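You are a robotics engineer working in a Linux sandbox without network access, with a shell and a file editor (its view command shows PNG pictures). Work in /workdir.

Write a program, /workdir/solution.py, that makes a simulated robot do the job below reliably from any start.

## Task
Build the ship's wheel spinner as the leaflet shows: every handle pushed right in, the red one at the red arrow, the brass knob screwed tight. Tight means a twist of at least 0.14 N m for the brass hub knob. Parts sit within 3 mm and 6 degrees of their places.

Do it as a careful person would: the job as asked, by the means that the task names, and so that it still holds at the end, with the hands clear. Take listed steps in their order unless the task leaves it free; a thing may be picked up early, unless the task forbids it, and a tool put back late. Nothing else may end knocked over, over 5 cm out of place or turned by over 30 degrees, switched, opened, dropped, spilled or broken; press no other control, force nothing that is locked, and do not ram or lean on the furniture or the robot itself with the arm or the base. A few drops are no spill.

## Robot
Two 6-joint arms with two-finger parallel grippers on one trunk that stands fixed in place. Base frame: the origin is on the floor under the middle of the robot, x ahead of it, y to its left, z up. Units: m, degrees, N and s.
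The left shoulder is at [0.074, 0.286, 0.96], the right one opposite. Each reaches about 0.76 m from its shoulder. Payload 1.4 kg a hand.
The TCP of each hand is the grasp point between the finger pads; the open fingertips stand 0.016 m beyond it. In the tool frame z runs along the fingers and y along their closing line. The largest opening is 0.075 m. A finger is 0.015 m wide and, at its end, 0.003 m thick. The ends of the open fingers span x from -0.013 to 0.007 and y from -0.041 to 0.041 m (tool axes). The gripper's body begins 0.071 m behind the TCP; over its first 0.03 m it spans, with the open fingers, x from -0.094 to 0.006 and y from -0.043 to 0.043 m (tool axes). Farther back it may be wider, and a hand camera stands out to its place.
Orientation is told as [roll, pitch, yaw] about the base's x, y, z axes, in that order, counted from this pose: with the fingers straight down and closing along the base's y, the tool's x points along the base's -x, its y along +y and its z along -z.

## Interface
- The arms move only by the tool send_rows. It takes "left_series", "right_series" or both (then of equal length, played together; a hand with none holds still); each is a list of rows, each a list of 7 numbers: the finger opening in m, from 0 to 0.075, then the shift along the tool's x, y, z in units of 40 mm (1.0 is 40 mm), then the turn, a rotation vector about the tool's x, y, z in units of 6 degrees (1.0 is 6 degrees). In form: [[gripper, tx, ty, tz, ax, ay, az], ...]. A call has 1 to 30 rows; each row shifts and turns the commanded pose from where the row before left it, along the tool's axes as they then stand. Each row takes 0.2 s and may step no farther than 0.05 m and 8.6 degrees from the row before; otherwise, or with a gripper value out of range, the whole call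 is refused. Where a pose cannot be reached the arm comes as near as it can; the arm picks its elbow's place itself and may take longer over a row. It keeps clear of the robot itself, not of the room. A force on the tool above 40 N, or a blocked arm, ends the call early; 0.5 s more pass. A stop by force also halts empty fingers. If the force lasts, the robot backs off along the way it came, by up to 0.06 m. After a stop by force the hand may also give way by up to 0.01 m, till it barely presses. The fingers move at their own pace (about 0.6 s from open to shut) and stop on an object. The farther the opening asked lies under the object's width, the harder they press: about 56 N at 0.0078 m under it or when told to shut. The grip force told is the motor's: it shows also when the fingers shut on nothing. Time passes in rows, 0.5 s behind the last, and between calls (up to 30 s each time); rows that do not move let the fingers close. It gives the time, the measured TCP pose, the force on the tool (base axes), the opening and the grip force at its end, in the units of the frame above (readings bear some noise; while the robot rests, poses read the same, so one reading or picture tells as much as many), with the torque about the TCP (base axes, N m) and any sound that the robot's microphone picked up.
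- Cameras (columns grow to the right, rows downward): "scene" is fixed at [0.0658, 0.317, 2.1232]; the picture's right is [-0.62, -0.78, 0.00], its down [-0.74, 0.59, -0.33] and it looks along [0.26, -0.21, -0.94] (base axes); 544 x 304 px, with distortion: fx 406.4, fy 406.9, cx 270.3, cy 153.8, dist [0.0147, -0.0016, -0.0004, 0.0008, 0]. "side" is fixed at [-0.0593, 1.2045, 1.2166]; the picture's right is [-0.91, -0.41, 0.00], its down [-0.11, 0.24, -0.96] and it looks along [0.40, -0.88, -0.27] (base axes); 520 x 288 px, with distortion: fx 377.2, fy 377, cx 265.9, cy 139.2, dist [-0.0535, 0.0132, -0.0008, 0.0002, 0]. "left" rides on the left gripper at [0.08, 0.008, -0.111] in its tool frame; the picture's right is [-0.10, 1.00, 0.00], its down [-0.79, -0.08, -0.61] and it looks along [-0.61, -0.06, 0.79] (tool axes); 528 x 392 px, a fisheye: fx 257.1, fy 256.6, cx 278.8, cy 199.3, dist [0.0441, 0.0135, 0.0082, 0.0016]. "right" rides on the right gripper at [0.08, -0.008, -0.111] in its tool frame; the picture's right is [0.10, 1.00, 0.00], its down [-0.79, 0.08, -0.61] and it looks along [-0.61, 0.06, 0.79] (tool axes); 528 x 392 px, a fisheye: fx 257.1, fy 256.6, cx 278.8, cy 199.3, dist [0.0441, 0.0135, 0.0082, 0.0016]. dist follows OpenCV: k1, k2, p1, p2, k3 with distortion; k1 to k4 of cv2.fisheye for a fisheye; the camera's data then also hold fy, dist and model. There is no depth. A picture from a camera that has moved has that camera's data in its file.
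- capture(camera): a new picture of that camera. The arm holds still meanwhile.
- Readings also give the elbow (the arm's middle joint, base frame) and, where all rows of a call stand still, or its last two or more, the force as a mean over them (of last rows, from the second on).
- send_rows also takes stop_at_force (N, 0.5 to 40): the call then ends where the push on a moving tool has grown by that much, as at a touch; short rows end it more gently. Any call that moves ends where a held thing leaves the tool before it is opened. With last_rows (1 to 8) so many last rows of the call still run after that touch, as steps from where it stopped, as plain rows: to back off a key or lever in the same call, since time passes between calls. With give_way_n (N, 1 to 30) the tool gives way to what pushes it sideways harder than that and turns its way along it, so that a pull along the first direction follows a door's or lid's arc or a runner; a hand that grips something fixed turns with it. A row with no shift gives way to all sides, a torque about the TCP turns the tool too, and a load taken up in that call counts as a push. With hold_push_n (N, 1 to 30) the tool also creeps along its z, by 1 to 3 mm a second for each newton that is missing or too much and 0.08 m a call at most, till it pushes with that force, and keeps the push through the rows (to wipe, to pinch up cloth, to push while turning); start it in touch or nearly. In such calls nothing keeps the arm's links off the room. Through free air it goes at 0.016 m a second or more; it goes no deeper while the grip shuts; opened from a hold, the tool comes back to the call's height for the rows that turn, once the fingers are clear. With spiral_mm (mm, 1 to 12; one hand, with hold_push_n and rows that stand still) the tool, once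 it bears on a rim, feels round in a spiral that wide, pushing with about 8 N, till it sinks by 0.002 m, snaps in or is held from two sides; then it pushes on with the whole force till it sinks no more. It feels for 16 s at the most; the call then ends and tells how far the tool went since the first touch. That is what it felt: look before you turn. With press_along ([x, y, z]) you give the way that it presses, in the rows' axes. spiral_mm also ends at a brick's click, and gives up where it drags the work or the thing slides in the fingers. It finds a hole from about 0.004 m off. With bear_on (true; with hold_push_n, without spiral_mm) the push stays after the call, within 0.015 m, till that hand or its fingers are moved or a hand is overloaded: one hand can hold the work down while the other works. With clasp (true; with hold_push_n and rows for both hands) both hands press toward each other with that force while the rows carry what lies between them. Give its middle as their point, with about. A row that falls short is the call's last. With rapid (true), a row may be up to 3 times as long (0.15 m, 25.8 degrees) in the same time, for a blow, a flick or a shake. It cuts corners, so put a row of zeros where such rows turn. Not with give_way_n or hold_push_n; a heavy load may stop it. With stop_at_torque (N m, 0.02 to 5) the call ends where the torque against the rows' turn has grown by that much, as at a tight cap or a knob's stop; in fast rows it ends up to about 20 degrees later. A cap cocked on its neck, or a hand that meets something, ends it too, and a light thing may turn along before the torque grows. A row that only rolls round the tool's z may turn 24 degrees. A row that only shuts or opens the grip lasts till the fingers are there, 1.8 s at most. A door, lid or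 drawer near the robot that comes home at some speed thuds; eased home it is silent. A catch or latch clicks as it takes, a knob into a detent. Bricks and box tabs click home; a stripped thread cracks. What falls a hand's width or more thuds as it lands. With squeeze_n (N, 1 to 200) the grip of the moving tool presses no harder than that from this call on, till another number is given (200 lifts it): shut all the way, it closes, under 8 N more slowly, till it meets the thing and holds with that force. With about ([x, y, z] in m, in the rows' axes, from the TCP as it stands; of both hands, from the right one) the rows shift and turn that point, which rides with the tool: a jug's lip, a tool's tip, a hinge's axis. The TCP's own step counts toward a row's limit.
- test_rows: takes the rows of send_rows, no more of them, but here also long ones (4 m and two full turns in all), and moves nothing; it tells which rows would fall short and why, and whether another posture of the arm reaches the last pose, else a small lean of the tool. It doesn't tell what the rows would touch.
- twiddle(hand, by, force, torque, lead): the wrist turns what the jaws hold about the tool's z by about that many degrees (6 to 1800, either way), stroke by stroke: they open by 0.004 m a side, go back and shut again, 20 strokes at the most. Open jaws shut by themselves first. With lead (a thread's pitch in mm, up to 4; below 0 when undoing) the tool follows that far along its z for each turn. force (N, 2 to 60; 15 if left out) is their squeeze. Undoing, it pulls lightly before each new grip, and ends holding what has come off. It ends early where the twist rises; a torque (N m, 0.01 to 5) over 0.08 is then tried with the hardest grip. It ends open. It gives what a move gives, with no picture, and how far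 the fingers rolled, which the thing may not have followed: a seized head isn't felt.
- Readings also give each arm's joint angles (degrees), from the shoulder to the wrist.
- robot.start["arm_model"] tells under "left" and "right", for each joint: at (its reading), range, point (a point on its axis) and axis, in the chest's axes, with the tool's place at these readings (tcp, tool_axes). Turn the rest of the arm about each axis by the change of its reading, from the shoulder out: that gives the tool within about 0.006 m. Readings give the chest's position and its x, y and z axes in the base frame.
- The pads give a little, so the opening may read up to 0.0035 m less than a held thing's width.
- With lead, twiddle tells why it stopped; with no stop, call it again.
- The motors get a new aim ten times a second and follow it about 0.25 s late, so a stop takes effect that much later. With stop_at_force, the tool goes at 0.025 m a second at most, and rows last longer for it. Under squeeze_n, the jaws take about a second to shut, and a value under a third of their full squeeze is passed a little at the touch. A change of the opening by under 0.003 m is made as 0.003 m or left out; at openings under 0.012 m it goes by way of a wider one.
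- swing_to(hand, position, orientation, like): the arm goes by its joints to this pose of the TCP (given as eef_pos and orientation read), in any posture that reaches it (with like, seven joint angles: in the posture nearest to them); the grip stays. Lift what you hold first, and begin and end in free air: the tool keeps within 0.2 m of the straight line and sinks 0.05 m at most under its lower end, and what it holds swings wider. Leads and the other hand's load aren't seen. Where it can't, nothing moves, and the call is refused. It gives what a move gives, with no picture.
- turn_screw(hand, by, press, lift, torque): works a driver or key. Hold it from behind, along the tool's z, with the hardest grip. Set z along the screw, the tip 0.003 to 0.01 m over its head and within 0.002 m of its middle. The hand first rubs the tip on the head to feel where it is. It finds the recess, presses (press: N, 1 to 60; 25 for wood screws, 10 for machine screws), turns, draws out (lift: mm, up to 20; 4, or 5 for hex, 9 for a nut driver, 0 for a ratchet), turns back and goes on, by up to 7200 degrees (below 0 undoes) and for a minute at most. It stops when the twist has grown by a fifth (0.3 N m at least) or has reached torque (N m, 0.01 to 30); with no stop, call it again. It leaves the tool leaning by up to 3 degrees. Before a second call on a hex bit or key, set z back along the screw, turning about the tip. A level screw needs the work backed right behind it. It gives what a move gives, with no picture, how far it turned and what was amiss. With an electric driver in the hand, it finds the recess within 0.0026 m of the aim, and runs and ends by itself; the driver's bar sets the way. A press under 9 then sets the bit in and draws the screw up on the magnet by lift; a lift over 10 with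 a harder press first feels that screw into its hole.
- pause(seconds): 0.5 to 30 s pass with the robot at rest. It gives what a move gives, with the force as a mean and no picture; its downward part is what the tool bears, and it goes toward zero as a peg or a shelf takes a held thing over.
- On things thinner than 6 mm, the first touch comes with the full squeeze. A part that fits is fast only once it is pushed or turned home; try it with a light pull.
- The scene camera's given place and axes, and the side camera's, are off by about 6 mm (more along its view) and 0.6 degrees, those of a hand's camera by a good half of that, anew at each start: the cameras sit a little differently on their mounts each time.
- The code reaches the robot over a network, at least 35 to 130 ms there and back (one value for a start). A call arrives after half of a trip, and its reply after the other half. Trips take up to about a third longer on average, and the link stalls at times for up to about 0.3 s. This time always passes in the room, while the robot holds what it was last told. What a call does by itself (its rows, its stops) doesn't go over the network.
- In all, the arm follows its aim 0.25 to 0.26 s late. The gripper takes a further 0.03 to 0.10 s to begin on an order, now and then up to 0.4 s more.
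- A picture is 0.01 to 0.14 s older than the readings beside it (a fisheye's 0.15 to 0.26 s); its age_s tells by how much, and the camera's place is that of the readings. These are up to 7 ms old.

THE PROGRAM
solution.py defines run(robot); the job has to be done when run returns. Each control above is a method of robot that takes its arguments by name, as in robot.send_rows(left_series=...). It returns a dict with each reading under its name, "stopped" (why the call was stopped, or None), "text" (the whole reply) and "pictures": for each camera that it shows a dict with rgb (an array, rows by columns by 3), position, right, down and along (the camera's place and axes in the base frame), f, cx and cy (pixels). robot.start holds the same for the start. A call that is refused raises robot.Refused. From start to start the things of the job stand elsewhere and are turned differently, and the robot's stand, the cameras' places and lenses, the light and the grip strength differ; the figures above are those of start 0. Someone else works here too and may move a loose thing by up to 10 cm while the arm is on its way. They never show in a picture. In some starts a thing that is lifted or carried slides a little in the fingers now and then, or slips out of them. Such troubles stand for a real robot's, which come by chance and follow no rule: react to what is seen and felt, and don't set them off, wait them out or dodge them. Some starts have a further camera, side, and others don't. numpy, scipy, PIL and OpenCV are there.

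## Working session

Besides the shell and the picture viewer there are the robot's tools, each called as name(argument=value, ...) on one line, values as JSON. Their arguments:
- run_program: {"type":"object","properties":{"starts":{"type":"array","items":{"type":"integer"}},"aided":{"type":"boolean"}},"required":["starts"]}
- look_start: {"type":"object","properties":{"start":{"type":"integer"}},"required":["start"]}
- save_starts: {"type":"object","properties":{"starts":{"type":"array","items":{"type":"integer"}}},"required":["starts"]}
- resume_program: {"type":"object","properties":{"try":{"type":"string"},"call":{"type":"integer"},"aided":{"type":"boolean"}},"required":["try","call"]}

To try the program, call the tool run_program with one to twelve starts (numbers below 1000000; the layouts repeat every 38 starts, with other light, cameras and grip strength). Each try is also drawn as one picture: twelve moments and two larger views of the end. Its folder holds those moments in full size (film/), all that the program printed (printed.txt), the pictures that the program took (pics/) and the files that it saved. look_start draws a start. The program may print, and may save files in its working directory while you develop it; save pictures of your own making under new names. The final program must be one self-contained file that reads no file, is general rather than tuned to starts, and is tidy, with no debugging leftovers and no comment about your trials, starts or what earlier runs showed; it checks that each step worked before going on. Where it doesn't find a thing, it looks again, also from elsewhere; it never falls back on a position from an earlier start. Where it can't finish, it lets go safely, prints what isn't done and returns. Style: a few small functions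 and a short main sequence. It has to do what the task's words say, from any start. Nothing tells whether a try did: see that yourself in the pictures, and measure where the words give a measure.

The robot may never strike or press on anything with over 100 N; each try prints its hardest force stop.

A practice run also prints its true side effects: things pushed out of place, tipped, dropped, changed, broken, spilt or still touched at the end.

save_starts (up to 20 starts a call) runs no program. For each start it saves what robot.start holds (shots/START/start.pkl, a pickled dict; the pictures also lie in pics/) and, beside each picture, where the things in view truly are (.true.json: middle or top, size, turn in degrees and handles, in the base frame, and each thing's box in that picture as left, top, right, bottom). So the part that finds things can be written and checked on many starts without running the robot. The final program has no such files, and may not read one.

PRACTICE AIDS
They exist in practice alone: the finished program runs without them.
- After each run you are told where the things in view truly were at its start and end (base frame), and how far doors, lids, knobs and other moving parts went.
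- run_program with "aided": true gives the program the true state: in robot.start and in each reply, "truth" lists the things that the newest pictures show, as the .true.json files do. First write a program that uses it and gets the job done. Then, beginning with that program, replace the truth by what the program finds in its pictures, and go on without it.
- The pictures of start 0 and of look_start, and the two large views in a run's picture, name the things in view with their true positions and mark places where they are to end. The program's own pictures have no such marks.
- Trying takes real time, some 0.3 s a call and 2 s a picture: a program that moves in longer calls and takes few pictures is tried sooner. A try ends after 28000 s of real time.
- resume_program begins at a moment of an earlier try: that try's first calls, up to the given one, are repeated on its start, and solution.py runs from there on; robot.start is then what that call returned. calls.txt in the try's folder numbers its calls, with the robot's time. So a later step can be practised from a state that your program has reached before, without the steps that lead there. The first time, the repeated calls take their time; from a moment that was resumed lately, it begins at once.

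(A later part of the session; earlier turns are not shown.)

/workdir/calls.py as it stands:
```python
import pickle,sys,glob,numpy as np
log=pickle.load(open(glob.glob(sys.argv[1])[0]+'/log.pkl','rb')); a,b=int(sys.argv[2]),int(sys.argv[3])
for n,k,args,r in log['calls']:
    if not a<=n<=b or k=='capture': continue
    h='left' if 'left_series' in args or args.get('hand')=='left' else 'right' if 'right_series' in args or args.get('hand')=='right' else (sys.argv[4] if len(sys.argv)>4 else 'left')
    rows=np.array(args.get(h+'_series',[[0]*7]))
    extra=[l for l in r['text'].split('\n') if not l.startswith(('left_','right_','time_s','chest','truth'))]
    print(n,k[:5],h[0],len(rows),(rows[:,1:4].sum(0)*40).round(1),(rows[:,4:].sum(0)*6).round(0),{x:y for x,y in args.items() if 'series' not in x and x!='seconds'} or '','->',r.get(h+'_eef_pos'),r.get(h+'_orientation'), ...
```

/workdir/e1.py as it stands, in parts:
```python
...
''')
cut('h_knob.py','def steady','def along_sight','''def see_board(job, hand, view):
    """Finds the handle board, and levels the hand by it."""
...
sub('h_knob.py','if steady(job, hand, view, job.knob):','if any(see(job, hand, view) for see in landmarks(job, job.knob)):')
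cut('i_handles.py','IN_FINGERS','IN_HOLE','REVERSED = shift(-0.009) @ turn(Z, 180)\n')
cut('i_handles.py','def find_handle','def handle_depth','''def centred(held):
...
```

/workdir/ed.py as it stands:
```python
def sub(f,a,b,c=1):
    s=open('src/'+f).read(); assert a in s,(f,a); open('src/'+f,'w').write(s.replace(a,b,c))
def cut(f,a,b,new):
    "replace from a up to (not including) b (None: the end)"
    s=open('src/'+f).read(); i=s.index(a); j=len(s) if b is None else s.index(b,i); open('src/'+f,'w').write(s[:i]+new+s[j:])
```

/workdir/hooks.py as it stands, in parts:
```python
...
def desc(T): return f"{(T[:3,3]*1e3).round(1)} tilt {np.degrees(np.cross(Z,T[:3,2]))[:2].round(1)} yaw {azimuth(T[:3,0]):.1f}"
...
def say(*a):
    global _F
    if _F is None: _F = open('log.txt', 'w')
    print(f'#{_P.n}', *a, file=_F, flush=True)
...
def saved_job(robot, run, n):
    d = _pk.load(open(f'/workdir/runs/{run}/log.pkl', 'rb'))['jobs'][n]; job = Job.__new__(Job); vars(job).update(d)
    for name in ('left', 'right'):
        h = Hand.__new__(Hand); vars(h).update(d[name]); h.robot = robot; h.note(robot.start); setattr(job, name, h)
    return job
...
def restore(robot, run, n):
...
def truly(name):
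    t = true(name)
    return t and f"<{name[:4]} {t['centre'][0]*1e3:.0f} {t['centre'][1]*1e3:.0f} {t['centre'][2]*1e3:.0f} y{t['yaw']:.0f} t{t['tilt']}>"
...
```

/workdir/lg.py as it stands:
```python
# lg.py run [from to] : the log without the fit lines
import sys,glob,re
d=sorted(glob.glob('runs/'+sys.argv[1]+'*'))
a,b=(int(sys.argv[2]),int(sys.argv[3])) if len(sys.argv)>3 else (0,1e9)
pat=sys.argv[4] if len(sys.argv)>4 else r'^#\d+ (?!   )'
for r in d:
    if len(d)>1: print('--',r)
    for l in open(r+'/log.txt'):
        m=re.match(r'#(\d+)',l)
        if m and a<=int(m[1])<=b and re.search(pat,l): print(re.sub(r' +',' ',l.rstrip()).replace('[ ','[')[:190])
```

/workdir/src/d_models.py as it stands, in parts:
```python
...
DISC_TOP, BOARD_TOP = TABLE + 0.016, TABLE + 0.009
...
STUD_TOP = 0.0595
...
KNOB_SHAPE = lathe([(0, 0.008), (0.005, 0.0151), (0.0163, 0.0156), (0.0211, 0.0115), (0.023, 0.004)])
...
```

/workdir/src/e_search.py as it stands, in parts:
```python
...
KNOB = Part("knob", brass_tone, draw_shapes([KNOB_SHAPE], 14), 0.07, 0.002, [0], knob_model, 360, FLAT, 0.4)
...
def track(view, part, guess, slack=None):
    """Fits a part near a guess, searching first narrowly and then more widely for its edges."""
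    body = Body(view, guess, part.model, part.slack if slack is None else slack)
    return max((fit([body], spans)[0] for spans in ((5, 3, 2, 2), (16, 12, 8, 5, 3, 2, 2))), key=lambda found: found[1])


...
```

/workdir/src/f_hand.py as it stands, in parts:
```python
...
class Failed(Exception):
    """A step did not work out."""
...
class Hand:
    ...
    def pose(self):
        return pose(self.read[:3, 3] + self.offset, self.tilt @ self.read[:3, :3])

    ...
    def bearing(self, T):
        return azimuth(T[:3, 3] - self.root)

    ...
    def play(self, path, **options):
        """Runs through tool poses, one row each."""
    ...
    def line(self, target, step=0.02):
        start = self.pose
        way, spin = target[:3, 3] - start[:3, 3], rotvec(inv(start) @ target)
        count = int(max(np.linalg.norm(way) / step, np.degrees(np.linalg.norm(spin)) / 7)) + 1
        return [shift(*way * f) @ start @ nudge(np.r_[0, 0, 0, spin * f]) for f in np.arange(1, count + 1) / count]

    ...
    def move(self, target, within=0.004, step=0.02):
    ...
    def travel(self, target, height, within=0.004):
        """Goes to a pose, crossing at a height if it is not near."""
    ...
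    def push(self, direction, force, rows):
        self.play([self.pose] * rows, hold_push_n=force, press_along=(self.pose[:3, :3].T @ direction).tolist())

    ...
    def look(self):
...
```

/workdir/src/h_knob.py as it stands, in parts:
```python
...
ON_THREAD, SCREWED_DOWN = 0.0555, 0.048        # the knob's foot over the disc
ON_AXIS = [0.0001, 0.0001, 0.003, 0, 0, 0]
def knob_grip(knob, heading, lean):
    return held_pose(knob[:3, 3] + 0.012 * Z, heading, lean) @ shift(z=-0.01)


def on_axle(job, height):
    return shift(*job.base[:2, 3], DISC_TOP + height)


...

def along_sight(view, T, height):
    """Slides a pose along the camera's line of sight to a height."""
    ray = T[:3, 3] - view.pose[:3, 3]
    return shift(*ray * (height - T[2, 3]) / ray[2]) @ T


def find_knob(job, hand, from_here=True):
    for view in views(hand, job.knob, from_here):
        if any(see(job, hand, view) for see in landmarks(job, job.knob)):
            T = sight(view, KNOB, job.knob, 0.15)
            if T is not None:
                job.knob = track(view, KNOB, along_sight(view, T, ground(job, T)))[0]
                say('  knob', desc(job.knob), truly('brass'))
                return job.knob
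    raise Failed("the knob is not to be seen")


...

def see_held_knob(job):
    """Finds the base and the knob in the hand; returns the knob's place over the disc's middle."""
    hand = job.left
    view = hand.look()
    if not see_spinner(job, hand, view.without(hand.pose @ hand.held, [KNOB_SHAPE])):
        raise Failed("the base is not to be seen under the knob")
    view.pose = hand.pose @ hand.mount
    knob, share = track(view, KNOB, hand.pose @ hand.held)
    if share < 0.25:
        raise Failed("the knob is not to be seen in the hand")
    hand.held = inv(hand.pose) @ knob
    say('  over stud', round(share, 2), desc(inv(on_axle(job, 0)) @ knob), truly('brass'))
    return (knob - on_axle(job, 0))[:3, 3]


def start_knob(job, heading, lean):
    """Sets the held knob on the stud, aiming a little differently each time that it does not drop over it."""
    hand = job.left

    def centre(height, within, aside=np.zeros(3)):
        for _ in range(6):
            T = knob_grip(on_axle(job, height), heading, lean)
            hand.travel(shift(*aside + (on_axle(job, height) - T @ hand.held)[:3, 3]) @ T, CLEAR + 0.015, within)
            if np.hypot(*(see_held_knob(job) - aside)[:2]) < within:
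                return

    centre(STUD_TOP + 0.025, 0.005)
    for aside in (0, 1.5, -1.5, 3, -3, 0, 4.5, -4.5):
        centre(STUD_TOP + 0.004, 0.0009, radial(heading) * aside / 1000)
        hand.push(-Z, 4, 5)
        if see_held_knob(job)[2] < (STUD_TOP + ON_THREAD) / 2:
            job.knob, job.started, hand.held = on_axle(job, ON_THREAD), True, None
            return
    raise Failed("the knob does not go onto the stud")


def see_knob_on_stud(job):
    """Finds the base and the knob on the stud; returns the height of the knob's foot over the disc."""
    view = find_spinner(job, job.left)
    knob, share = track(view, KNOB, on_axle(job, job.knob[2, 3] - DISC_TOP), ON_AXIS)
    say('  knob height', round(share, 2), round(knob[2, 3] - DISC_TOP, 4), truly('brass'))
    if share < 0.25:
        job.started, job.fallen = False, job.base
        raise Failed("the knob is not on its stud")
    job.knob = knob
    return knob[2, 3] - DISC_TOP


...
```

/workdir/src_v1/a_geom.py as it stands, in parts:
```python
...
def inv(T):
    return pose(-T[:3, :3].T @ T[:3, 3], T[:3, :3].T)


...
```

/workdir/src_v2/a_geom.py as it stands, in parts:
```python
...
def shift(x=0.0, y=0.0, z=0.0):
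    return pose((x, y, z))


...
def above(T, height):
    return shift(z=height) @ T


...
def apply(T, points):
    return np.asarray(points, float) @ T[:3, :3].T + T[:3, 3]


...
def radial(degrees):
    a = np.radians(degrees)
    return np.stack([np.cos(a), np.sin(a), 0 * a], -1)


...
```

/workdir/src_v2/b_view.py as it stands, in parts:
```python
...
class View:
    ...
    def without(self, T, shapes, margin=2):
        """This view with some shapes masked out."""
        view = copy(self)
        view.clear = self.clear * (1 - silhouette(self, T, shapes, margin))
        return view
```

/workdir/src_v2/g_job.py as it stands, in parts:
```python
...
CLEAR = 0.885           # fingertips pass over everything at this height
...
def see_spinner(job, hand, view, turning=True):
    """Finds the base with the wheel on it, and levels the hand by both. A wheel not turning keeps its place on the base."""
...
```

```bash
cd /workdir; python3 calls.py runs/027_start44 119 160 left 0 | cut -c1-140; python3 calls.py runs/027_start44 215 238 left 0 | cut -c1-140
```

```text
120 send_ l 1 [-0.6 -0.2 -3.8] [-0.  1. -0.]  -> [0.5485, 0.0348, 0.8542] [3.4, -34.2, -0.8] [3.3, -2.3, 1.3] [0.01, 0.06, -0.02] 0.0307 
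121 send_ l 1 [-0.2  0.2 -3. ] [-0.  1. -0.]  -> [0.5466, 0.0342, 0.8565] [3.1, -33.4, -0.4] [-7.5, 5.2, -0.1] [0.0, -0.06, 0.05] 0.0307 
122 pause l 1 [0 0 0] [0 0 0]  -> [0.5467, 0.0342, 0.8566] [3.1, -33.4, -0.4] [-5.4, 4.1, -2.0] [0.02, -0.01, 0.01] 0.0307 
124 send_ l 1 [ 0.9  1.4 -1.6] [-0. -0.  0.]  -> [0.5447, 0.0351, 0.855] [3.3, -33.1, -0.6] [7.0, -5.2, -1.7] [0.01, 0.0, -0.01] 0.0307 
125 send_ l 1 [-1.6  0.5 -1.9] [-0. -1. -0.]  -> [0.5429, 0.0356, 0.8562] [3.4, -33.2, -0.6] [7.5, -4.8, -1.4] [0.03, 0.04, 0.01] 0.0307 
126 send_ l 1 [-2.5 -0.1  0.1] [ 0. -0. -0.]  -> [0.5461, 0.0351, 0.8595] [3.0, -33.7, -0.4] [0.8, -0.8, -1.4] [-0.03, 0.04, 0.03] 0.0307 
127 send_ l 1 [2.  0.4 1.1] [-0.  0.  0.]  -> [0.544, 0.0363, 0.8562] [3.3, -33.4, -0.5] [5.7, -3.4, -1.0] [0.02, 0.09, 0.04] 0.0307 
128 pause l 1 [0 0 0] [0 0 0]  -> [0.5439, 0.0363, 0.8562] [3.3, -33.4, -0.5] [4.7, -3.1, -0.4] [0.01, 0.07, -0.01] 0.0307 
130 send_ l 1 [-4.  -2.1 -0.1] [ 0. -0.  0.]  -> [0.5491, 0.0333, 0.8618] [3.1, -34.3, -0.3] [4.6, -2.5, 0.9] [-0.04, 0.14, 0.02] 0.0307 
131 send_ l 1 [3.5 0.8 1.8] [-0.  1.  0.]  -> [0.5464, 0.0342, 0.8579] [3.4, -33.9, -0.5] [-0.3, 0.7, -0.6] [-0.07, 0.04, -0.01] 0.0307 
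132 send_ l 1 [-0.9 -0.   0.1] [0. 0. 0.]  -> [0.5475, 0.0352, 0.8579] [3.3, -33.7, -0.8] [-9.3, 5.6, -1.3] [0.01, -0.08, 0.05] 0.0307 
133 send_ l 1 [-0.  -1.  -0.6] [-0. -0. -0.]  -> [0.5471, 0.0341, 0.8573] [3.7, -33.5, -0.9] [7.3, -4.9, -1.6] [0.02, 0.09, -0.07] 0.0307 
134 pause l 1 [0 0 0] [0 0 0]  -> [0.5467, 0.034, 0.8568] [3.7, -33.4, -0.9] [-0.2, 0.5, -0.5] [0.03, 0.06, -0.07] 0.0307 
136 send_ l 1 [ 1.5  0.5 -2.2] [ 0. -0. -0.]  -> [0.5432, 0.0347, 0.8568] [3.6, -33.3, -0.7] [10.8, -6.6, -0.8] [0.13, 0.08, -0.04] 0.0307 
137 send_ l 1 [-1.4 -0.2 -0.4] [ 0. -0. -0.]  -> [0.5443, 0.0346, 0.8573] [3.2, -33.9, -0.5] [6.9, -5.6, -0.9] [0.02, 0.08, 0.03] 0.0307 
138 pause l 1 [0 0 0] [0 0 0]  -> [0.5442, 0.0346, 0.8572] [3.2, -33.9, -0.5] [6.4, -3.7, -0.8] [-0.01, 0.01, 0.01] 0.0307 
140 send_ l 1 [-3.  -1.2  0.6] [-0.  0.  0.]  -> [0.5482, 0.0327, 0.8618] [2.9, -34.4, -0.3] [-9.6, 7.4, -1.0] [-0.05, -0.03, -0.02] 0.0307 
141 send_ l 1 [2.9 0.6 2.3] [-0.  1.  0.]  -> [0.5476, 0.0333, 0.8592] [3.3, -33.8, -0.5] [-8.1, 6.0, -0.5] [-0.04, -0.04, 0.03] 0.0307 
142 send_ l 1 [0.9 0.1 0.5] [0. 0. 0.]  -> [0.5467, 0.0339, 0.8574] [3.4, -33.5, -0.5] [-9.4, 6.3, -1.5] [0.03, -0.04, 0.03] 0.0307 
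143 send_ l 1 [-0.8 -0.4 -0.6] [ 0. -0.  0.]  -> [0.5476, 0.0333, 0.8593] [3.4, -33.6, -0.6] [-10.8, 6.8, -1.9] [-0.04, -0.07, 0.05] 0.0307 
144 pause l 1 [0 0 0] [0 0 0]  -> [0.5478, 0.033, 0.8596] [3.4, -33.6, -0.5] [-6.4, 4.8, -1.2] [-0.01, -0.05, 0.0] 0.0307 
146 send_ l 1 [3.  1.  0.3] [ 0. -0.  0.]  -> [0.5439, 0.0347, 0.854] [3.7, -33.0, -0.8] [4.3, -1.0, -1.5] [0.01, 0.02, -0.03] 0.0307 
147 send_ l 1 [-3.4 -0.5 -2.3] [ 0. -1. -0.]  -> [0.5447, 0.0337, 0.8573] [3.2, -33.7, -0.6] [6.9, -4.3, -1.1] [0.04, 0.04, 0.0] 0.0307 
148 send_ l 1 [-0.9  0.3  0.1] [-0.  0.  0.]  -> [0.5462, 0.0339, 0.8582] [3.1, -33.9, -0.4] [-2.2, 0.6, -2.6] [0.02, 0.01, -0.01] 0.0307 
149 pause l 1 [0 0 0] [0 0 0]  -> [0.5462, 0.0339, 0.8583] [3.1, -33.9, -0.4] [-1.5, 1.8, -2.9] [-0.02, 0.02, 0.0] 0.0307 
151 send_ l 5 [-0. -0. -0.] [-0. -0.  0.] {'hold_push_n': 4, 'press_along': [0.5758292593845278, 0.0042978950472811065, 0.8175586780989047]}
152 pause l 1 [0 0 0] [0 0 0]  -> [0.547, 0.0349, 0.8532] [3.2, -34.2, -0.4] [2.9, -2.9, 7.6] [-0.03, 0.14, 0.01] 0.0307 
154 send_ l 1 [-6.4  1.2  0.3] [-0.  1.  0.]  -> [0.5532, 0.0351, 0.8536] [3.1, -33.9, -0.2] [-9.6, 5.1, 0.0] [-0.01, -0.07, 0.05] 0.0307 
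155 send_ l 1 [-1.1  1.2 -2.9] [-0.  0.  0.]  -> [0.5525, 0.0366, 0.855] [3.7, -33.4, -0.7] [5.3, -4.8, -0.7] [-0.02, -0.01, 0.09] 0.0307 
156 send_ l 1 [-0.9 -0.4 -1.4] [ 0. -0. -0.]  -> [0.5526, 0.0361, 0.8564] [3.7, -33.4, -0.7] [-8.3, 5.4, -1.9] [-0.03, -0.06, 0.03] 0.0307 
157 pause l 1 [0 0 0] [0 0 0]  -> [0.5527, 0.0361, 0.8565] [3.7, -33.4, -0.7] [-5.9, 3.2, -0.6] [0.0, 0.0, 0.06] 0.0307 
159 send_ l 1 [ 1.3  0.2 -2.3] [ 0. -0. -0.]  -> [0.5497, 0.0367, 0.8553] [3.4, -33.0, -0.8] [6.3, -6.0, -0.8] [0.06, -0.02, 0.04] 0.0307 
160 send_ l 1 [-1.9 -0.4 -1.7] [-0. -1. -0.]  -> [0.55, 0.0354, 0.8574] [3.4, -33.4, -0.9] [-5.1, 3.7, -3.1] [-0.06, -0.01, -0.02] 0.0307 
216 send_ l 1 [ 0.   3.7 -1.4] [ 0. -0.  0.]  -> [0.5465, 0.038, 0.8551] [3.1, -33.5, -0.2] [9.5, -7.3, 0.6] [0.08, 0.01, 0.09] 0.0307 
217 send_ l 1 [-2.5  0.6 -1.3] [ 0. -0.  0.]  -> [0.5475, 0.0396, 0.8559] [3.3, -33.5, -0.5] [0.4, 0.0, -3.2] [0.02, -0.06, 0.07] 0.0307 
218 send_ l 1 [-1.2 -1.  -1.3] [ 0. -0.  0.]  -> [0.5496, 0.0378, 0.8604] [3.0, -33.8, -0.4] [-5.2, 4.2, -2.0] [-0.03, -0.07, 0.02] 0.0307 
219 send_ l 1 [3.  0.6 1.3] [-0.  0.  0.]  -> [0.5457, 0.0394, 0.8553] [3.7, -33.2, -1.1] [8.1, -5.2, -1.1] [-0.03, 0.04, 0.01] 0.0307 
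220 pause l 1 [0 0 0] [0 0 0]  -> [0.5456, 0.0394, 0.8552] [3.7, -33.2, -1.1] [7.2, -4.3, -0.9] [0.0, 0.04, 0.07] 0.0307 
222 send_ l 1 [-3.5 -4.9 -1.9] [ 0. -1. -0.]  -> [0.5476, 0.0346, 0.86] [3.1, -34.0, -0.6] [-2.8, 2.6, -1.6] [0.0, 0.01, 0.0] 0.0307 
223 send_ l 1 [ 0.9 -0.3  1.3] [-0.  0. -0.]  -> [0.5478, 0.0343, 0.8597] [3.1, -34.0, -0.7] [-9.0, 6.9, -0.9] [-0.04, 0.01, -0.05] 0.0307 
224 send_ l 1 [0.9 0.  1. ] [-0.  0. -0.]  -> [0.5489, 0.0327, 0.8598] [3.5, -33.8, -0.8] [1.4, -0.6, -0.7] [-0.01, 0.03, -0.07] 0.0307 
225 send_ l 1 [1.9 1.6 0.5] [ 0.  0. -0.]  -> [0.5472, 0.0361, 0.8554] [3.9, -33.2, -0.7] [0.1, -0.9, -2.1] [0.05, -0.04, -0.03] 0.0307 
226 pause l 1 [0 0 0] [0 0 0]  -> [0.5472, 0.0359, 0.8555] [3.8, -33.2, -0.6] [0.1, -0.6, -1.6] [0.06, -0.03, 0.0] 0.0307 
228 send_ l 1 [-2.6 -0.8 -2.2] [ 1. -0. -0.]  -> [0.5476, 0.0358, 0.8575] [3.5, -33.6, -0.5] [9.3, -6.8, -1.0] [0.07, 0.06, 0.01] 0.0307 
229 send_ l 1 [-1.2 -0.8 -0.7] [ 0. -0.  0.]  -> [0.5479, 0.0342, 0.8584] [3.2, -34.0, -0.4] [0.5, -0.7, -1.1] [0.06, -0.03, -0.01] 0.0307 
230 pause l 1 [0 0 0] [0 0 0]  -> [0.5494, 0.0341, 0.8602] [2.9, -34.2, -0.2] [-2.0, 1.8, -1.9] [0.04, -0.05, 0.05] 0.0307 
232 send_ l 1 [2.8 1.3 0.5] [-0.  0.  0.]  -> [0.5467, 0.0353, 0.8575] [3.3, -33.7, -0.5] [8.4, -5.6, -0.9] [0.06, 0.04, 0.03] 0.0307 
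233 send_ l 1 [-1.   0.2 -0.3] [ 0. -0.  0.]  -> [0.547, 0.0352, 0.8578] [3.3, -33.8, -0.4] [-0.9, 1.1, -3.2] [0.01, -0.01, -0.02] 0.0307 
234 pause l 1 [0 0 0] [0 0 0]  -> [0.5471, 0.0351, 0.8579] [3.3, -33.8, -0.4] [-1.6, 0.1, -3.8] [0.02, -0.04, 0.02] 0.0307 
236 send_ l 5 [-0.  0. -0.] [ 0.  0. -0.] {'hold_push_n': 4, 'press_along': [0.5742415193803156, -0.00031958515104132354, 0.8186858831597847
237 pause l 1 [0 0 0] [0 0 0]  -> [0.547, 0.0359, 0.8531] [3.3, -33.9, -0.4] [0.9, -1.9, 7.9] [-0.03, 0.15, 0.01] 0.0307 
```

```bash
cd /workdir; cp -r src src_v3; cat > /tmp/e.py <<'EOF'
from ed import *
cut('h_knob.py','def see_held_knob(job):','def see_knob_on_stud(job):','''def see_held_knob(job):
    """Finds the base and the knob in the hand; returns the height of the knob's foot over the disc."""
    hand = job.left
    view = hand.look()
    if not see_spinner(job, hand, view.without(hand.pose @ hand.held, [KNOB_SHAPE])):
        raise Failed("the base is not to be seen under the knob")
    view.pose = hand.pose @ hand.mount
    knob, share = track(view, KNOB, hand.pose @ hand.held, ON_AXIS)
    if share < 0.25:
        raise Failed("the knob is not to be seen in the hand")
    hand.held = inv(hand.pose) @ knob
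    say('  over stud', round(share, 2), desc(shift(*-on_axle(job, 0)[:3, 3]) @ knob), truly('brass'))
    return knob[2, 3] - DISC_TOP


def start_knob(job, heading, lean):
    """Sets the held knob over the stud. Where it lands on the stud's top, that tells how far it is from the camera."""
    hand = job.left

    def aim(place):
        T = knob_grip(place, heading, lean)
        return shift(*(place - T @ hand.held)[:3, 3]) @ T

    for height in (0.025, 0.008):
        hand.travel(aim(on_axle(job, STUD_TOP + height)), CLEAR + 0.015)
        see_held_knob(job)
    for tries in range(24):
        place = on_axle(job, STUD_TOP + 0.004) @ shift(*0.0001 * tries * radial(137.5 * tries))
        for _ in range(12):
            hand.play(hand.line(aim(place)))
            if np.linalg.norm((hand.pose @ hand.held - place)[:3, 3] * (1, 1, 0.25)) < 0.0007:
                break
        say('  hover', desc(shift(*-place[:3, 3]) @ hand.pose @ hand.held))
        hand.push(-Z, 5, 8)
        height = see_held_knob(job)
        if height < STUD_TOP - 0.0025:
            job.knob, job.started, hand.held = on_axle(job, ON_THREAD), True, None
            return
        on_top = along_sight(hand.pose @ hand.mount, hand.pose @ hand.held, DISC_TOP + min(STUD_TOP, height + 0.0005))
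        hand.held = inv(hand.pose) @ on_top
    raise Failed("the knob does not go onto the stud")


''')
sub('h_knob.py','''def along_sight(view, T, height):
    """Slides a pose along the camera's line of sight to a height."""
    ray = T[:3, 3] - view.pose[:3, 3]''','''def along_sight(camera, T, height):
    """Slides a pose along a camera's line of sight to a height."""
    ray = (T - camera)[:3, 3]''')
sub('h_knob.py','along_sight(view, T, ground','along_sight(view.pose, T, ground')
sub('i_handles.py','along_sight(view, T, ground','along_sight(view.pose, T, ground')
EOF
PYTHONPATH=. python3 /tmp/e.py
cat > exp/stud.py <<'EOF'
def run(robot):
    RUN, N, lean, swing = CASE
    log = _pk.load(open(f'/workdir/runs/{RUN}/log.pkl', 'rb'))
    job = saved_job(robot, RUN, max(k for k in log['jobs'] if k <= N))
    (L, R), _ = restore(robot, RUN, N)
    hand = job.left
    hand.tilt, hand.offset, hand.opening = L.tilt, L.offset, 0
    f = [f for f in log['fits'] if f['tag'][0] == N and f['model'] == 'knob_model'][-1]
    held = inv(hand.pose) @ f['T']
    heading = hand.bearing(job.base) + swing
    for k in range(5):
        say('== round', k)
        hand.held = held
        start_knob(job, heading, lean)
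        say('base <', truly('numb'))
        hand.move(above(hand.pose, 0.025), 0.004, 0.004)
EOF
cp exp/stud.py /tmp/stud_body.py
echo "CASE = '027_start44', 81, 35, 30" >> exp/stud.py; ./build.sh exp/stud.py
```

```text
1543 solution.py
```

resume_program(try="027_start44", call=81, aided=true)

```text
start 44: the program ran to its end; ended at 339 s after 224 calls; force stops 0; side effects: wheel knob is still touched; picture: runs/029_start44/film.png
truly, at the start (base frame, m): numbered spinner base middle [0.546, 0.034, 0.797], turned -179.0 degrees; ship wheel middle [0.49, 0.29, 0.78], turned -3.0 degrees; wheel handle middle [0.417, -0.186, 0.788], turned 177.0 degrees; wheel handle middle [0.427, -0.311, 0.788], turned 177.0 degrees; wheel handle middle [0.474, -0.182, 0.788], turned 177.0 degrees; red wheel handle middle [0.485, -0.306, 0.788], turned 177.0 degrees; wheel handle middle [0.532, -0.177, 0.788], turned 177.0 degrees; wheel handle middle [0.543, -0.301, 0.788], turned 177.0 degrees; brass hub knob middle [0.587, -0.191, 0.781], turned 95.0 degrees; side plate middle [0.48, -0.69, 0.77], turned -90.0 degrees; handle board middle [0.502, -0.243, 0.773], turned -85.0 degrees
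truly, at the end (base frame, m): numbered spinner base middle [0.541, 0.036, 0.822], turned -179.0 degrees; ship wheel middle [0.541, 0.036, 0.835], turned -46.0 degrees; wheel handle middle [0.417, -0.186, 0.788], turned -177.0 degrees; wheel handle middle [0.427, -0.311, 0.788], turned -177.0 degrees; wheel handle middle [0.474, -0.182, 0.788], turned -177.0 degrees; red wheel handle middle [0.485, -0.306, 0.788], turned -177.0 degrees; wheel handle middle [0.532, -0.177, 0.788], turned -177.0 degrees; wheel handle middle [0.543, -0.301, 0.788], turned -177.0 degrees; brass hub knob middle [0.541, 0.035, 0.867], turned 170.0 degrees; spinner leaflet middle [0.77, 0.03, 0.893], turned -90.0 degrees; handle board middle [0.502, -0.243, 0.773], turned -85.0 degrees; wheel board middle [0.5, 0.382, 0.771], turned -89.0 degrees; striped menu card middle [0.744, 0.406, 0.802], turned -55.0 degrees
calls 224 cpu 27 robot time 339.2
```

```bash
cd /workdir; python3 lg.py 029_start44 0 420 'over stud|FAILED|==|hover|base <' | cut -c1-130
```

```text
#0 == round 0
#5 over stud 0.36 [3.1 -6. 85.6] tilt [-0.4 -1. ] yaw 57.3 <bras 553 27 873 y175 t1>
#8 over stud 0.44 [1.5 -0.9 68.6] tilt [-0.2 0. ] yaw 57.7 <bras 551 32 855 y176 t0>
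#12 hover [-0.1 -0.1 -0.9] tilt [-0.2 0.3] yaw 57.4
#15 over stud 0.34 [0.4 0.7 60.4] tilt [-0.1 0.2] yaw 57.3 <bras 550 33 847 y175 t0>
#23 hover [0.4 -0.3 0.9] tilt [-0.1 0.3] yaw 57.4
#26 over stud 0.36 [-2.1 1.9 55.1] tilt [0.1 0.7] yaw 57.4 <bras 546 34 843 y175 t0>
#26 base < <numb 546 34 797 y-179 t0>
#28 == round 1
#31 over stud 0.34 [0.4 -1.1 87. ] tilt [-0.3 0.3] yaw 57.4 <bras 550 31 874 y175 t1>
#34 over stud 0.29 [-1.1 0.6 68.8] tilt [-0.1 0.4] yaw 57.5 <bras 548 33 856 y175 t1>
#38 hover [0.4 -0.2 -0.5] tilt [-0.1 0.2] yaw 57.4
#41 over stud 0.33 [-0.5 0.9 60.5] tilt [-0.1 0. ] yaw 57.4 <bras 549 33 848 y175 t1>
#43 hover [-0.3 0.4 -2.1] tilt [0. 0.2] yaw 57.3
#46 over stud 0.4 [0.1 1.9 59.7] tilt [0.1 0. ] yaw 57.3 <bras 548 34 848 y175 t1>
#48 hover [0.3 -0.1 -0.8] tilt [-0.3 0.6] yaw 57.4
#51 over stud 0.33 [-0.3 0. 59.4] tilt [-0.1 0.4] yaw 57.6 <bras 547 32 848 y175 t1>
#57 hover [-0.1 -0.3 -0.2] tilt [-0.1 0.3] yaw 57.3
#60 over stud 0.37 [-0.9 0.3 59.4] tilt [0.1 0.3] yaw 57.4 <bras 547 32 848 y175 t1>
#65 hover [-0.2 -0.1 0.8] tilt [-0.1 0.4] yaw 57.3
#68 over stud 0.31 [-1.7 1.8 54.9] tilt [-0.1 0.4] yaw 57.4 <bras 546 34 843 y175 t0>
#68 base < <numb 546 34 797 y-179 t0>
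#70 == round 2
#74 over stud 0.38 [0.2 1. 81.3] tilt [0.3 0.6] yaw 57.5 <bras 549 33 868 y175 t0>
#77 over stud 0.41 [0.3 1.1 68.4] tilt [0. 0.2] yaw 57.5 <bras 549 34 855 y175 t1>
#79 hover [0.3 -0.2 -0.8] tilt [-0.3 0.3] yaw 57.3
#82 over stud 0.36 [-0.1 0.2 60.3] tilt [-0.3 0.2] yaw 57.4 <bras 548 33 848 y175 t1>
#86 hover [-0.4 -0.2 0.7] tilt [-0. 0.4] yaw 57.4
#89 over stud 0.41 [-0.1 2. 59.5] tilt [0.3 0.2] yaw 57.6 <bras 547 34 848 y175 t1>
#93 hover [-0.2 -0.2 -1.6] tilt [-0.4 0.5] yaw 57.3
#96 over stud 0.38 [-0.9 0.3 59.5] tilt [-0.4 0.3] yaw 57.3 <bras 546 33 848 y174 t1>
#100 hover [-0.4 -0. 0.4] tilt [-0.1 0.4] yaw 57.3
#103 over stud 0.45 [0.1 2.6 59.4] tilt [0.3 0. ] yaw 57.7 <bras 547 35 848 y175 t1>
#105 hover [0.4 -0.1 -1.8] tilt [-0.2 0.2] yaw 57.4
#108 over stud 0.41 [0.3 0.8 59.6] tilt [-0.2 -0. ] yaw 57.5 <bras 547 33 848 y175 t1>
#116 hover [-0.5 -0. 0.1] tilt [0. 0.3] yaw 57.5
#119 over stud 0.41 [-0.2 1.4 59.5] tilt [0.3 0. ] yaw 57.5 <bras 547 34 848 y175 t1>
#123 hover [-0.1 -0.1 -0.2] tilt [-0.2 0.3] yaw 57.3
#126 over stud 0.46 [-1.9 1.8 55.1] tilt [-0. 0.5] yaw 57.5 <bras 544 34 843 y174 t0>
#126 base < <numb 544 34 797 y-179 t0>
#127 == round 3
#130 over stud 0.38 [0.9 -1.5 82.7] tilt [-0.3 0.6] yaw 57.4 <bras 547 32 870 y174 t1>
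#133 over stud 0.32 [-1.4 1.1 68.9] tilt [-0. 0.6] yaw 57.4 <bras 545 34 856 y174 t1>
#134 hover [0.4 0. 0.5] tilt [-0.2 0.3] yaw 57.5
#137 over stud 0.38 [0.7 -0.2 60.5] tilt [-0.1 -0.2] yaw 57.6 <bras 547 33 848 y174 t1>
#143 hover [0.2 0.2 -0.7] tilt [-0.2 0.1] yaw 57.4
#146 over stud 0.39 [1.2 0.3 59.3] tilt [-0.4 -0.6] yaw 57.5 <bras 545 33 848 y174 t2>
#151 hover [-0.3 -0.6 0. ] tilt [-0.2 0.3] yaw 57.4
#154 over stud 0.31 [0. 0.7 59.4] tilt [-0.1 -0.1] yaw 57.5 <bras 545 34 848 y174 t1>
#157 hover [0.6 -0.4 0.2] tilt [-0.3 0.2] yaw 57.5
#160 over stud 0.38 [-2.3 1.9 55.3] tilt [0.1 0.7] yaw 57.4 <bras 543 35 843 y174 t0>
#160 base < <numb 543 35 797 y-179 t0>
#162 == round 4
#166 over stud 0.5 [0.9 0.3 84. ] tilt [0. 0.3] yaw 57.3 <bras 547 33 871 y170 t3>
#169 over stud 0.47 [-1. 1.7 66.9] tilt [0.3 0.6] yaw 57.3 <bras 545 35 854 y170 t3>
#173 hover [-0.1 0.2 -0.5] tilt [-0. 0.2] yaw 57.5
#176 over stud 0.38 [-0. 0.8 60.7] tilt [0.1 -0.1] yaw 57.5 <bras 546 34 848 y170 t4>
#181 hover [-0.2 -0.3 0.9] tilt [0.1 0.1] yaw 57.4
#184 over stud 0.34 [1. 1.5 59.5] tilt [0.7 -0.7] yaw 57.9 <bras 545 34 848 y171 t4>
#190 hover [0.4 -0.1 0.2] tilt [-0.2 0.2] yaw 57.4
#193 over stud 0.36 [1.2 -0.1 59.6] tilt [-0. -0.1] yaw 57.7 <bras 545 33 848 y170 t3>
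#196 hover [0.3 0.1 0.8] tilt [-0.1 0.5] yaw 57.3
#199 over stud 0.32 [-0.4 1.6 59.3] tilt [-0.2 0.3] yaw 57.3 <bras 544 34 848 y170 t3>
#201 hover [0.3 0.1 -2.1] tilt [-0. 0.6] yaw 57.2
#204 over stud 0.36 [0.4 0.9 59.6] tilt [-0.1 -0.1] yaw 57.3 <bras 545 34 848 y170 t3>
#207 hover [0. -0.4 -0.2] tilt [-0.1 0.5] yaw 57.4
#210 over stud 0.36 [-0.1 -0. 59.7] tilt [-0.2 0. ] yaw 57.6 <bras 544 33 848 y170 t3>
#218 hover [-0.6 0.1 -0.5] tilt [0.1 0.4] yaw 57.4
#221 over stud 0.4 [-1.6 1.9 54.8] tilt [0.1 0.6] yaw 57.5 <bras 542 35 843 y170 t0>
#221 base < <numb 542 35 797 y-179 t0>
```

```bash
cd /workdir; cat mm.py | head -50; python3 mm.py 2 2.0 - 029_start44:26,23 2>&1 | tail -2; ls runs/029_start44/pics | head -5
```

```text
exec(open('dev.py').read())
# mm.py cols scale crop run:n ...
cols,sc=int(sys.argv[1]),float(sys.argv[2]); crop=None if sys.argv[3]=='-' else list(map(int,sys.argv[3].split(',')))
R={}; ims=[]
for a in sys.argv[4:]:
    d,ns=a.split(':'); r=R.setdefault(d,Run(glob.glob('runs/'+d)[0]))
    for n in ns.split(','):
        i=r.show(int(n),2 if sc<=2 else int(sc),crop)
        ims.append(cv2.resize(i,None,fx=sc/2,fy=sc/2,interpolation=cv2.INTER_AREA) if sc<2 else i)
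grid(ims,cols)
  File "<string>", line 68, in view
KeyError: 23
099_left.json
099_left.png
105_left.json
105_left.png
108_left.json
```

```bash
cd /workdir; python3 mm.py 2 3 170,120,400,330 029_start44:26,15 2>&1 | tail -2
```

```text
(no output)
```

View /workdir/v/a.png

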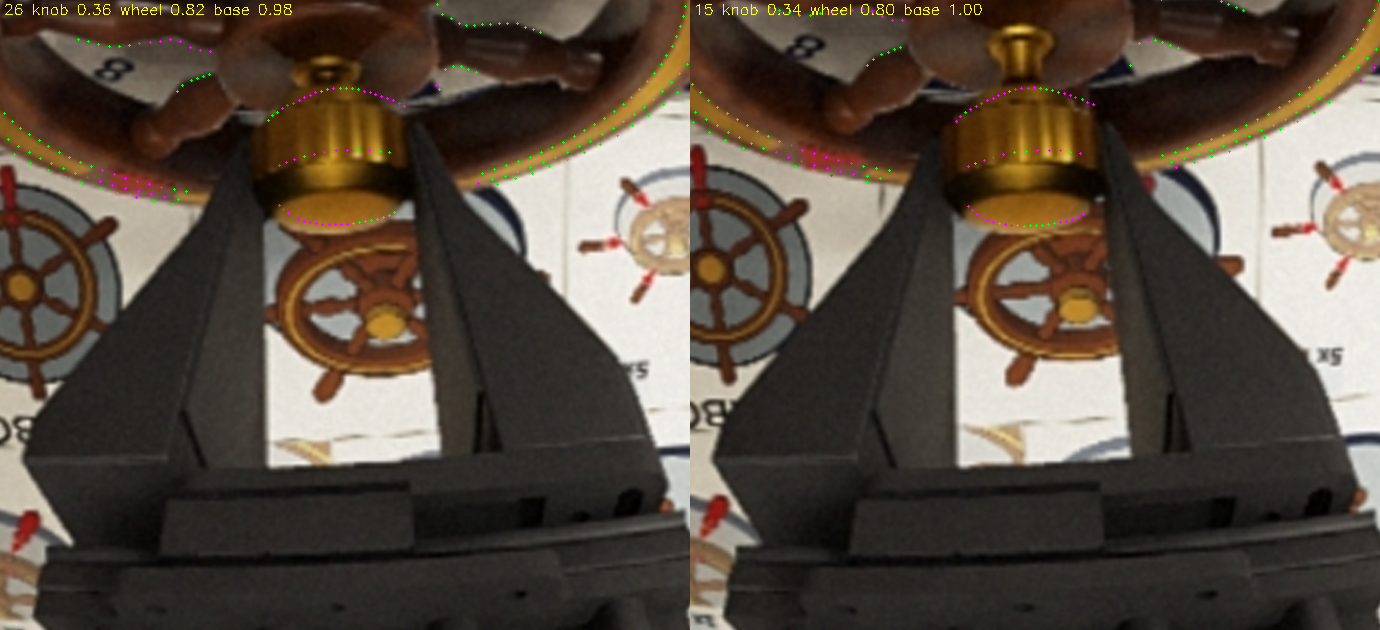

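```bash
cd /workdir; cat dev.py | head -110; cat > k7.py <<'EOF'
exec(open('dev.py').read())
import pickle
for run in sys.argv[1:]:
    log = pickle.load(open(glob.glob(f'runs/{run}')[0] + '/log.pkl', 'rb'))
    notes = {n['tag'][0]: n for n in log['notes']}
    last = {}
    for f in log['fits']:
        if f['model'] == 'knob_model' and notes[f['tag'][0]]['width'] < 0.035:
            if f['tag'][0] not in last or f['q'] > last[f['tag'][0]]['q']: last[f['tag'][0]] = f
    print(run)
    for n, f in list(last.items())[:14]:
        held = notes[n]['mount'] @ inv(f['pose']) @ f['T']
        print(n, f['tag'][1], round(f['q'], 2), (held[:3, 3] * 1e3).round(1), (apply(held, (0, 0, .012)) * 1e3).round(1), held[:3, 2].round(3))
EOF
python3 k7.py 029_start44 027_start44 027_start64 027_start71 027_start53
```

```text
import pickle, glob, json, sys
for f in sorted(glob.glob('/workdir/src/[a-y]_*.py')): exec(open(f).read())
say=truly=truly_in=lambda *a:None
np.set_printoptions(precision=4,suppress=True,linewidth=160)
def loadpic(path):
    d=json.load(open(path[:-4]+'.json')); d['rgb']=cv2.imread(path)[...,::-1].copy(); return d
def draw(view,pts_list,s=3,crop=None,colors=None,flip=False):
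    im=cv2.resize(view.rgb[...,::-1].astype(np.uint8),None,fx=s,fy=s,interpolation=cv2.INTER_CUBIC)
    for i,uv in enumerate(pts_list):
        c=(colors or [(0,255,0),(255,0,255),(0,255,255),(255,255,0)])[i%4]
        for u in uv:
            if np.all(np.abs(u)<5000): cv2.circle(im,(int(round((u[0]+.5)*s-.5)),int(round((u[1]+.5)*s-.5))),1 if s>=3 else 0,c,-1)
    if crop is not None:
        x0,y0,x1,y1=[int(v)*s for v in crop]
        im=cv2.copyMakeBorder(im,200*s,200*s,200*s,200*s,0)[y0+200*s:y1+200*s,x0+200*s:x1+200*s]
    return im[::-1,::-1] if flip else im
def grid(ims,cols,path='v/a.png'):
    ims=list(ims)
    h=max(i.shape[0] for i in ims); w=max(i.shape[1] for i in ims)
    ims=[cv2.copyMakeBorder(np.ascontiguousarray(i),0,h-i.shape[0],0,w-i.shape[1],0) for i in ims]
    while len(ims)%cols: ims.append(np.zeros_like(ims[0]))
    cv2.imwrite(path,np.vstack([np.hstack(ims[i:i+cols]) for i in range(0,len(ims),cols)]))
def rect(v,T,xr,yr,ppm=12,gridmm=5):
    xs=np.arange(xr[0],xr[1],1/ppm)/1000; ys=np.arange(yr[1],yr[0],-1/ppm)/1000
    x,y=np.meshgrid(xs,ys); px=v.project(apply(T,np.stack([x,y,0*x],-1))).astype(np.float32)
    im=np.clip(cv2.remap(v.rgb,px,None,cv2.INTER_CUBIC)[...,::-1],0,255).astype(np.uint8).copy()
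    if gridmm:
      ov=im.copy()
      for g in range(-300,300,gridmm):
        u=int(round((g-xr[0])*ppm)); w=int(round((yr[1]-g)*ppm))
        cv2.line(ov,(u,0),(u,9999),(0,255,0),1); cv2.line(ov,(0,w),(9999,w),(0,255,0),1)
      im=cv2.addWeighted(im,.75,ov,.25,0)
      for g in range(-300,300,gridmm*2):
        u=int(round((g-xr[0])*ppm)); w=int(round((yr[1]-g)*ppm))
        cv2.putText(im,str(g),(u,12),0,.4,(0,255,255),1); cv2.putText(im,str(g),(0,w),0,.4,(0,255,255),1)
    return im
def facing(v,T):
    c=apply(inv(T),v.pose[:3,3]); return T@turn(Z,azimuth(c)+90)@turn(X,90)
def overlay(v,T,model,s=3,crop=None,flip=False):
    p,e,n,g=seek_edges(v,T,model(v,T),2)
    uv=v.project(apply(T,p)); m=g&(abs(np.sum((uv-e)*n,1))<.8)
    return draw(v,[uv[m],uv[~m]],s,crop,flip=flip)
def nominal(h):
    s=1 if h=='left' else -1
    R=np.column_stack([[-.0975*s,.9952,0],[-.786,-.0775*s,-.6134],[-.6105,-.0595*s,.7898]])
    return pose((.0805,.008*s,-.1107),Rotation.from_matrix(R).as_matrix())
def calib(pic,h):
    v=View(pic); v.pose=nominal(h)
    R=[fit(v,shift(*d),fingers_model,[.005]*3+[.3]*3,(10,6,3,2)) for d in [(0,0,0),(.003,0,-.004),(-.003,0,.004),(0,.003,0),(0,-.003,0)]]
    T,q=max(R,key=lambda r:r[1])
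    return inv(T)@v.pose,q
def handview(pic,h,mount,w=.075):
    v=View(pic); tool=v.pose@inv(nominal(h)); v.pose=tool@mount
    v.clear=1-silhouette(v,tool,gripper_shapes(w),3)
    yy,xx=np.indices(v.clear.shape); v.clear[np.hypot(xx-v.middle[0],yy-v.middle[1])>300]=0
    v.clear[:3]=0;v.clear[-3:]=0;v.clear[:,:3]=0;v.clear[:,-3:]=0
    return v
def desc(T): return f"{T[:3,3]*1e3} tilt {np.degrees(np.cross(Z,T[:3,2]))[:2].round(1)} yaw {azimuth(T[:3,0]):.1f}"
import time
class Run:
    def __init__(s,d):
        s.d=d if d.startswith('runs') else glob.glob(f'runs/{d}')[0]
        s.log=pickle.load(open(s.d+'/log.pkl','rb'))
        pics=[p for p in sorted(glob.glob(s.d+'/pics/*.png'),key=lambda p:int(p.split('/')[-1].split('_')[0])) if not p.split('/')[-1].startswith('000') and ('left' in p or 'right' in p)]
        s.notes={n['tag'][0]:n for n in s.log['notes']}
        s.files=dict(zip(s.notes,pics[-len(s.notes):]))
    def view(s,n,mask=True):
        note=s.notes[n]; v=View(loadpic(s.files[n])); v.pose=note['pose'].copy(); v.tool=note['tool']; v.width=note['width']; v.tag=note['tag']
        if mask:
            v.clear=1-silhouette(v,note['tool'],gripper_shapes(note['width']),3)
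            yy,xx=np.indices(v.clear.shape); v.clear[np.hypot(xx-v.middle[0],yy-v.middle[1])>300]=0
            v.clear=cv2.erode(v.clear,np.ones((3,3)),borderValue=0)
        return v
    def truth(s,name):
        for n in s.notes.values():
            for t in n['truth'] or []:
                if t['name']==name: return t
    def fits(s,n): return [f for f in s.log['fits'] if f['tag'][0]==n]
    def show(s,n,scale=2,crop=None,last=True):
        v=s.view(n); pts=[[],[]]
        F=s.fits(n)
        if last: F=list({f['model']:f for f in sorted(F,key=lambda f:f['q'])}.values())
        for f in F:
            if f['model'] not in globals(): continue
            v.pose=f['pose']; v.clear=cv2.imdecode(f['clear'],0).astype(np.float32)/255
            p,e,nn,g=seek_edges(v,f['T'],globals()[f['model']](v,f['T']),2)
            uv=v.project(apply(f['T'],p)); m=g&(abs(np.sum((uv-e)*nn,1))<.8)
            pts[0]+=list(uv[m]); pts[1]+=list(uv[~m])
        im=np.ascontiguousarray(draw(v,pts,scale,crop))
        cv2.putText(im,f"{n} "+' '.join(f"{f['model'][:-6]} {f['q']:.2f}" for f in F),(3,14),0,.5,(0,255,255),1)
        return im
def fit1(v,T,model,slack,spans): return fit([Body(v,T,model,slack)],spans)[0]
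class FakeHand(Hand):
    def __init__(s,v): s.tilt,s.offset,s.read=np.eye(3),np.zeros(3),v.tool.copy()
class FakeJob: pass
029_start44
5 left 0.36 [ 9.9  2.  17.6] [3.  2.  7.8] [-0.578  0.002 -0.816]
8 left 0.44 [ 9.5  2.  17.1] [2.6 2.  7.3] [-0.578  0.002 -0.816]
15 left 0.34 [ 9.6  2.  17.2] [2.7 2.  7.4] [-0.578  0.002 -0.816]
26 left 0.36 [ 8.7  1.9 19. ] [1.7 1.9 9.2] [-0.578  0.002 -0.816]
31 left 0.34 [ 9.8  2.  17.4] [2.8 2.  7.6] [-0.578  0.002 -0.816]
34 left 0.29 [ 9.6  2.  17.2] [2.7 2.  7.4] [-0.578  0.002 -0.816]
41 left 0.33 [ 9.6  2.  17.2] [2.7 2.  7.5] [-0.578  0.002 -0.816]
46 left 0.4 [ 8.5  1.9 18.9] [1.6 1.9 9.1] [-0.578  0.002 -0.816]
51 left 0.33 [ 8.3  1.9 19.4] [1.4 1.9 9.6] [-0.578  0.002 -0.816]
60 left 0.37 [ 8.4  1.9 19.3] [1.5 1.9 9.5] [-0.578  0.002 -0.816]
68 left 0.31 [ 8.5  1.9 19.3] [1.6 1.9 9.5] [-0.578  0.002 -0.816]
74 left 0.38 [ 9.6  2.  17.2] [2.7 2.  7.4] [-0.578  0.002 -0.816]
77 left 0.41 [ 9.7  2.  17.3] [2.7 2.  7.5] [-0.578  0.002 -0.816]
82 left 0.36 [ 9.7  2.  17.4] [2.8 2.  7.6] [-0.578  0.002 -0.816]
027_start44
62 right 0.76 [ 2.4  0.5 20.9] [-1.7  0.5  9.6] [-0.338 -0.003 -0.941]
81 left 0.36 [ 7.1 -0.4 19.3] [ 0.2 -0.4  9.5] [-0.578  0.002 -0.816]
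86 left 0.41 [ 8.5 -0.4 18.4] [ 1.6 -0.4  8.6] [-0.578  0.002 -0.816]
89 left 0.64 [ 9.4  0.1 17.7] [2.5 0.1 8. ] [-0.578  0.002 -0.816]
94 left 0.46 [ 8.8 -0.4 18.2] [ 1.8 -0.4  8.4] [-0.578  0.002 -0.816]
100 left 0.53 [ 8.9 -0.8 18.1] [ 1.9 -0.8  8.3] [-0.578  0.002 -0.816]
103 left 0.4 [10.4  0.8 17. ] [3.5 0.8 7.2] [-0.578  0.002 -0.816]
107 left 0.45 [ 9.5  0.4 17.7] [2.6 0.4 7.9] [-0.578  0.002 -0.816]
113 left 0.46 [ 9.5 -0.1 17.7] [ 2.5 -0.1  7.9] [-0.578  0.002 -0.816]
116 left 0.46 [ 9.4  0.1 17.8] [2.4 0.1 8. ] [-0.578  0.002 -0.816]
119 left 0.39 [10.8  0.5 16.8] [3.8 0.5 7. ] [-0.578  0.002 -0.816]
123 left 0.46 [ 9.2 -0.4 17.9] [ 2.3 -0.3  8.1] [-0.578  0.002 -0.816]
129 left 0.44 [11.   0.8 16.6] [4.  0.8 6.8] [-0.578  0.002 -0.816]
135 left 0.5 [ 9.  -0.3 18.1] [ 2.  -0.3  8.3] [-0.578  0.002 -0.816]
027_start64
57 right 0.62 [ 0.5  0.3 20.6] [-1.5  0.2  8.8] [-0.171 -0.004 -0.985]
77 left 0.79 [ 3.4 -0.4 22. ] [ 1.3 -0.4 10.2] [-0.18  -0.003 -0.984]
82 left 0.87 [ 3.6 -0.2 21.9] [ 1.5 -0.2 10.1] [-0.18  -0.003 -0.984]
88 left 0.61 [ 3.8 -0.2 21.9] [ 1.7 -0.3 10.1] [-0.18  -0.003 -0.984]
91 left 0.65 [ 3.8 -0.1 21.9] [ 1.7 -0.2 10.1] [-0.18  -0.003 -0.984]
94 left 0.56 [ 3.8  0.  21.9] [ 1.7 -0.  10.1] [-0.18  -0.003 -0.984]
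98 left 0.62 [ 3.8 -0.1 21.9] [ 1.7 -0.1 10.1] [-0.18  -0.003 -0.984]
101 left 0.6 [ 3.8 -0.2 21.9] [ 1.7 -0.3 10.1] [-0.18  -0.003 -0.984]
107 left 0.7 [ 3.8 -0.2 21.9] [ 1.7 -0.2 10.1] [-0.18  -0.003 -0.984]
110 left 0.67 [ 3.8 -0.2 21.9] [ 1.7 -0.3 10.1] [-0.18  -0.003 -0.984]
113 left 0.64 [ 3.7 -0.1 21.9] [ 1.6 -0.1 10.1] [-0.18  -0.003 -0.984]
119 left 0.62 [ 3.7 -0.1 21.9] [ 1.6 -0.2 10.1] [-0.18  -0.003 -0.984]
123 left 0.66 [ 3.8 -0.1 21.9] [ 1.6 -0.2 10.1] [-0.18  -0.003 -0.984]
126 left 0.66 [ 3.9 -0.2 21.9] [ 1.7 -0.2 10.1] [-0.18  -0.003 -0.984]
027_start71
70 right 0.69 [ 5.5  0.3 20.5] [-0.5  0.3 10.1] [-0.501 -0.    -0.866]
91 left 0.62 [ 1.5 -0.6 21.9] [-1.6 -0.5 10.4] [-0.262  0.003 -0.965]
96 left 0.71 [ 1.7 -0.5 21.9] [-1.4 -0.4 10.3] [-0.262  0.003 -0.965]
99 left 0.76 [ 1.5  0.3 21.9] [-1.6  0.3 10.3] [-0.262  0.003 -0.965]
103 left 0.78 [ 1.6 -0.4 21.9] [-1.5 -0.4 10.3] [-0.262  0.003 -0.965]
109 left 0.8 [ 1.7 -0.4 21.9] [-1.5 -0.4 10.3] [-0.262  0.003 -0.965]
112 left 0.75 [ 1.8 -0.2 21.9] [-1.4 -0.2 10.3] [-0.262  0.003 -0.965]
118 left 0.82 [ 1.6 -0.3 21.9] [-1.5 -0.3 10.3] [-0.262  0.003 -0.965]
121 left 0.83 [ 1.7 -0.3 21.9] [-1.5 -0.2 10.3] [-0.262  0.003 -0.965]
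125 left 0.8 [ 1.7 -0.3 21.9] [-1.4 -0.3 10.3] [-0.262  0.003 -0.965]
128 left 0.75 [ 1.7 -0.3 21.9] [-1.4 -0.3 10.3] [-0.262  0.003 -0.965]
131 left 0.81 [ 1.7 -0.4 21.9] [-1.5 -0.3 10.3] [-0.262  0.003 -0.965]
134 left 0.8 [ 1.6 -0.3 21.9] [-1.5 -0.2 10.3] [-0.262  0.003 -0.965]
139 left 0.81 [ 1.6 -0.2 21.9] [-1.6 -0.2 10.3] [-0.262  0.003 -0.965]
027_start53
78 right 0.7 [ 3.3  0.1 20.4] [-0.8  0.   9.2] [-0.341 -0.002 -0.94 ]
99 left 0.46 [ 2.1 -0.6 22.9] [-4.  -0.5 12.5] [-0.503  0.002 -0.864]
104 left 0.43 [ 2.1 -2.6 22.8] [-3.9 -2.5 12.5] [-0.503  0.002 -0.864]
107 left 0.45 [ 2.3 -0.6 22.7] [-3.7 -0.6 12.4] [-0.503  0.002 -0.864]
113 left 0.41 [ 2.6  0.8 22.6] [-3.5  0.9 12.3] [-0.503  0.002 -0.864]
119 left 0.42 [ 3.   1.1 22.4] [-3.   1.1 12. ] [-0.503  0.002 -0.864]
122 left 0.38 [ 2.1  0.5 22.9] [-3.9  0.5 12.5] [-0.503  0.002 -0.864]
128 left 0.37 [ 2.6  0.9 22.6] [-3.4  0.9 12.2] [-0.503  0.002 -0.864]
131 left 0.4 [ 2.1  0.3 22.9] [-3.9  0.3 12.5] [-0.503  0.002 -0.864]
137 left 0.4 [ 2.1  0.5 22.9] [-3.9  0.5 12.5] [-0.503  0.002 -0.864]
143 left 0.41 [ 2.4  0.7 22.7] [-3.6  0.7 12.3] [-0.503  0.002 -0.864]
149 left 0.49 [ 2.9  1.4 22.4] [-3.2  1.5 12.1] [-0.503  0.002 -0.864]
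152 left 0.44 [ 2.1  0.4 22.9] [-4.   0.5 12.5] [-0.503  0.002 -0.864]
156 left 0.42 [ 2.8  0.9 22.5] [-3.2  0.9 12.1] [-0.503  0.002 -0.864]
```

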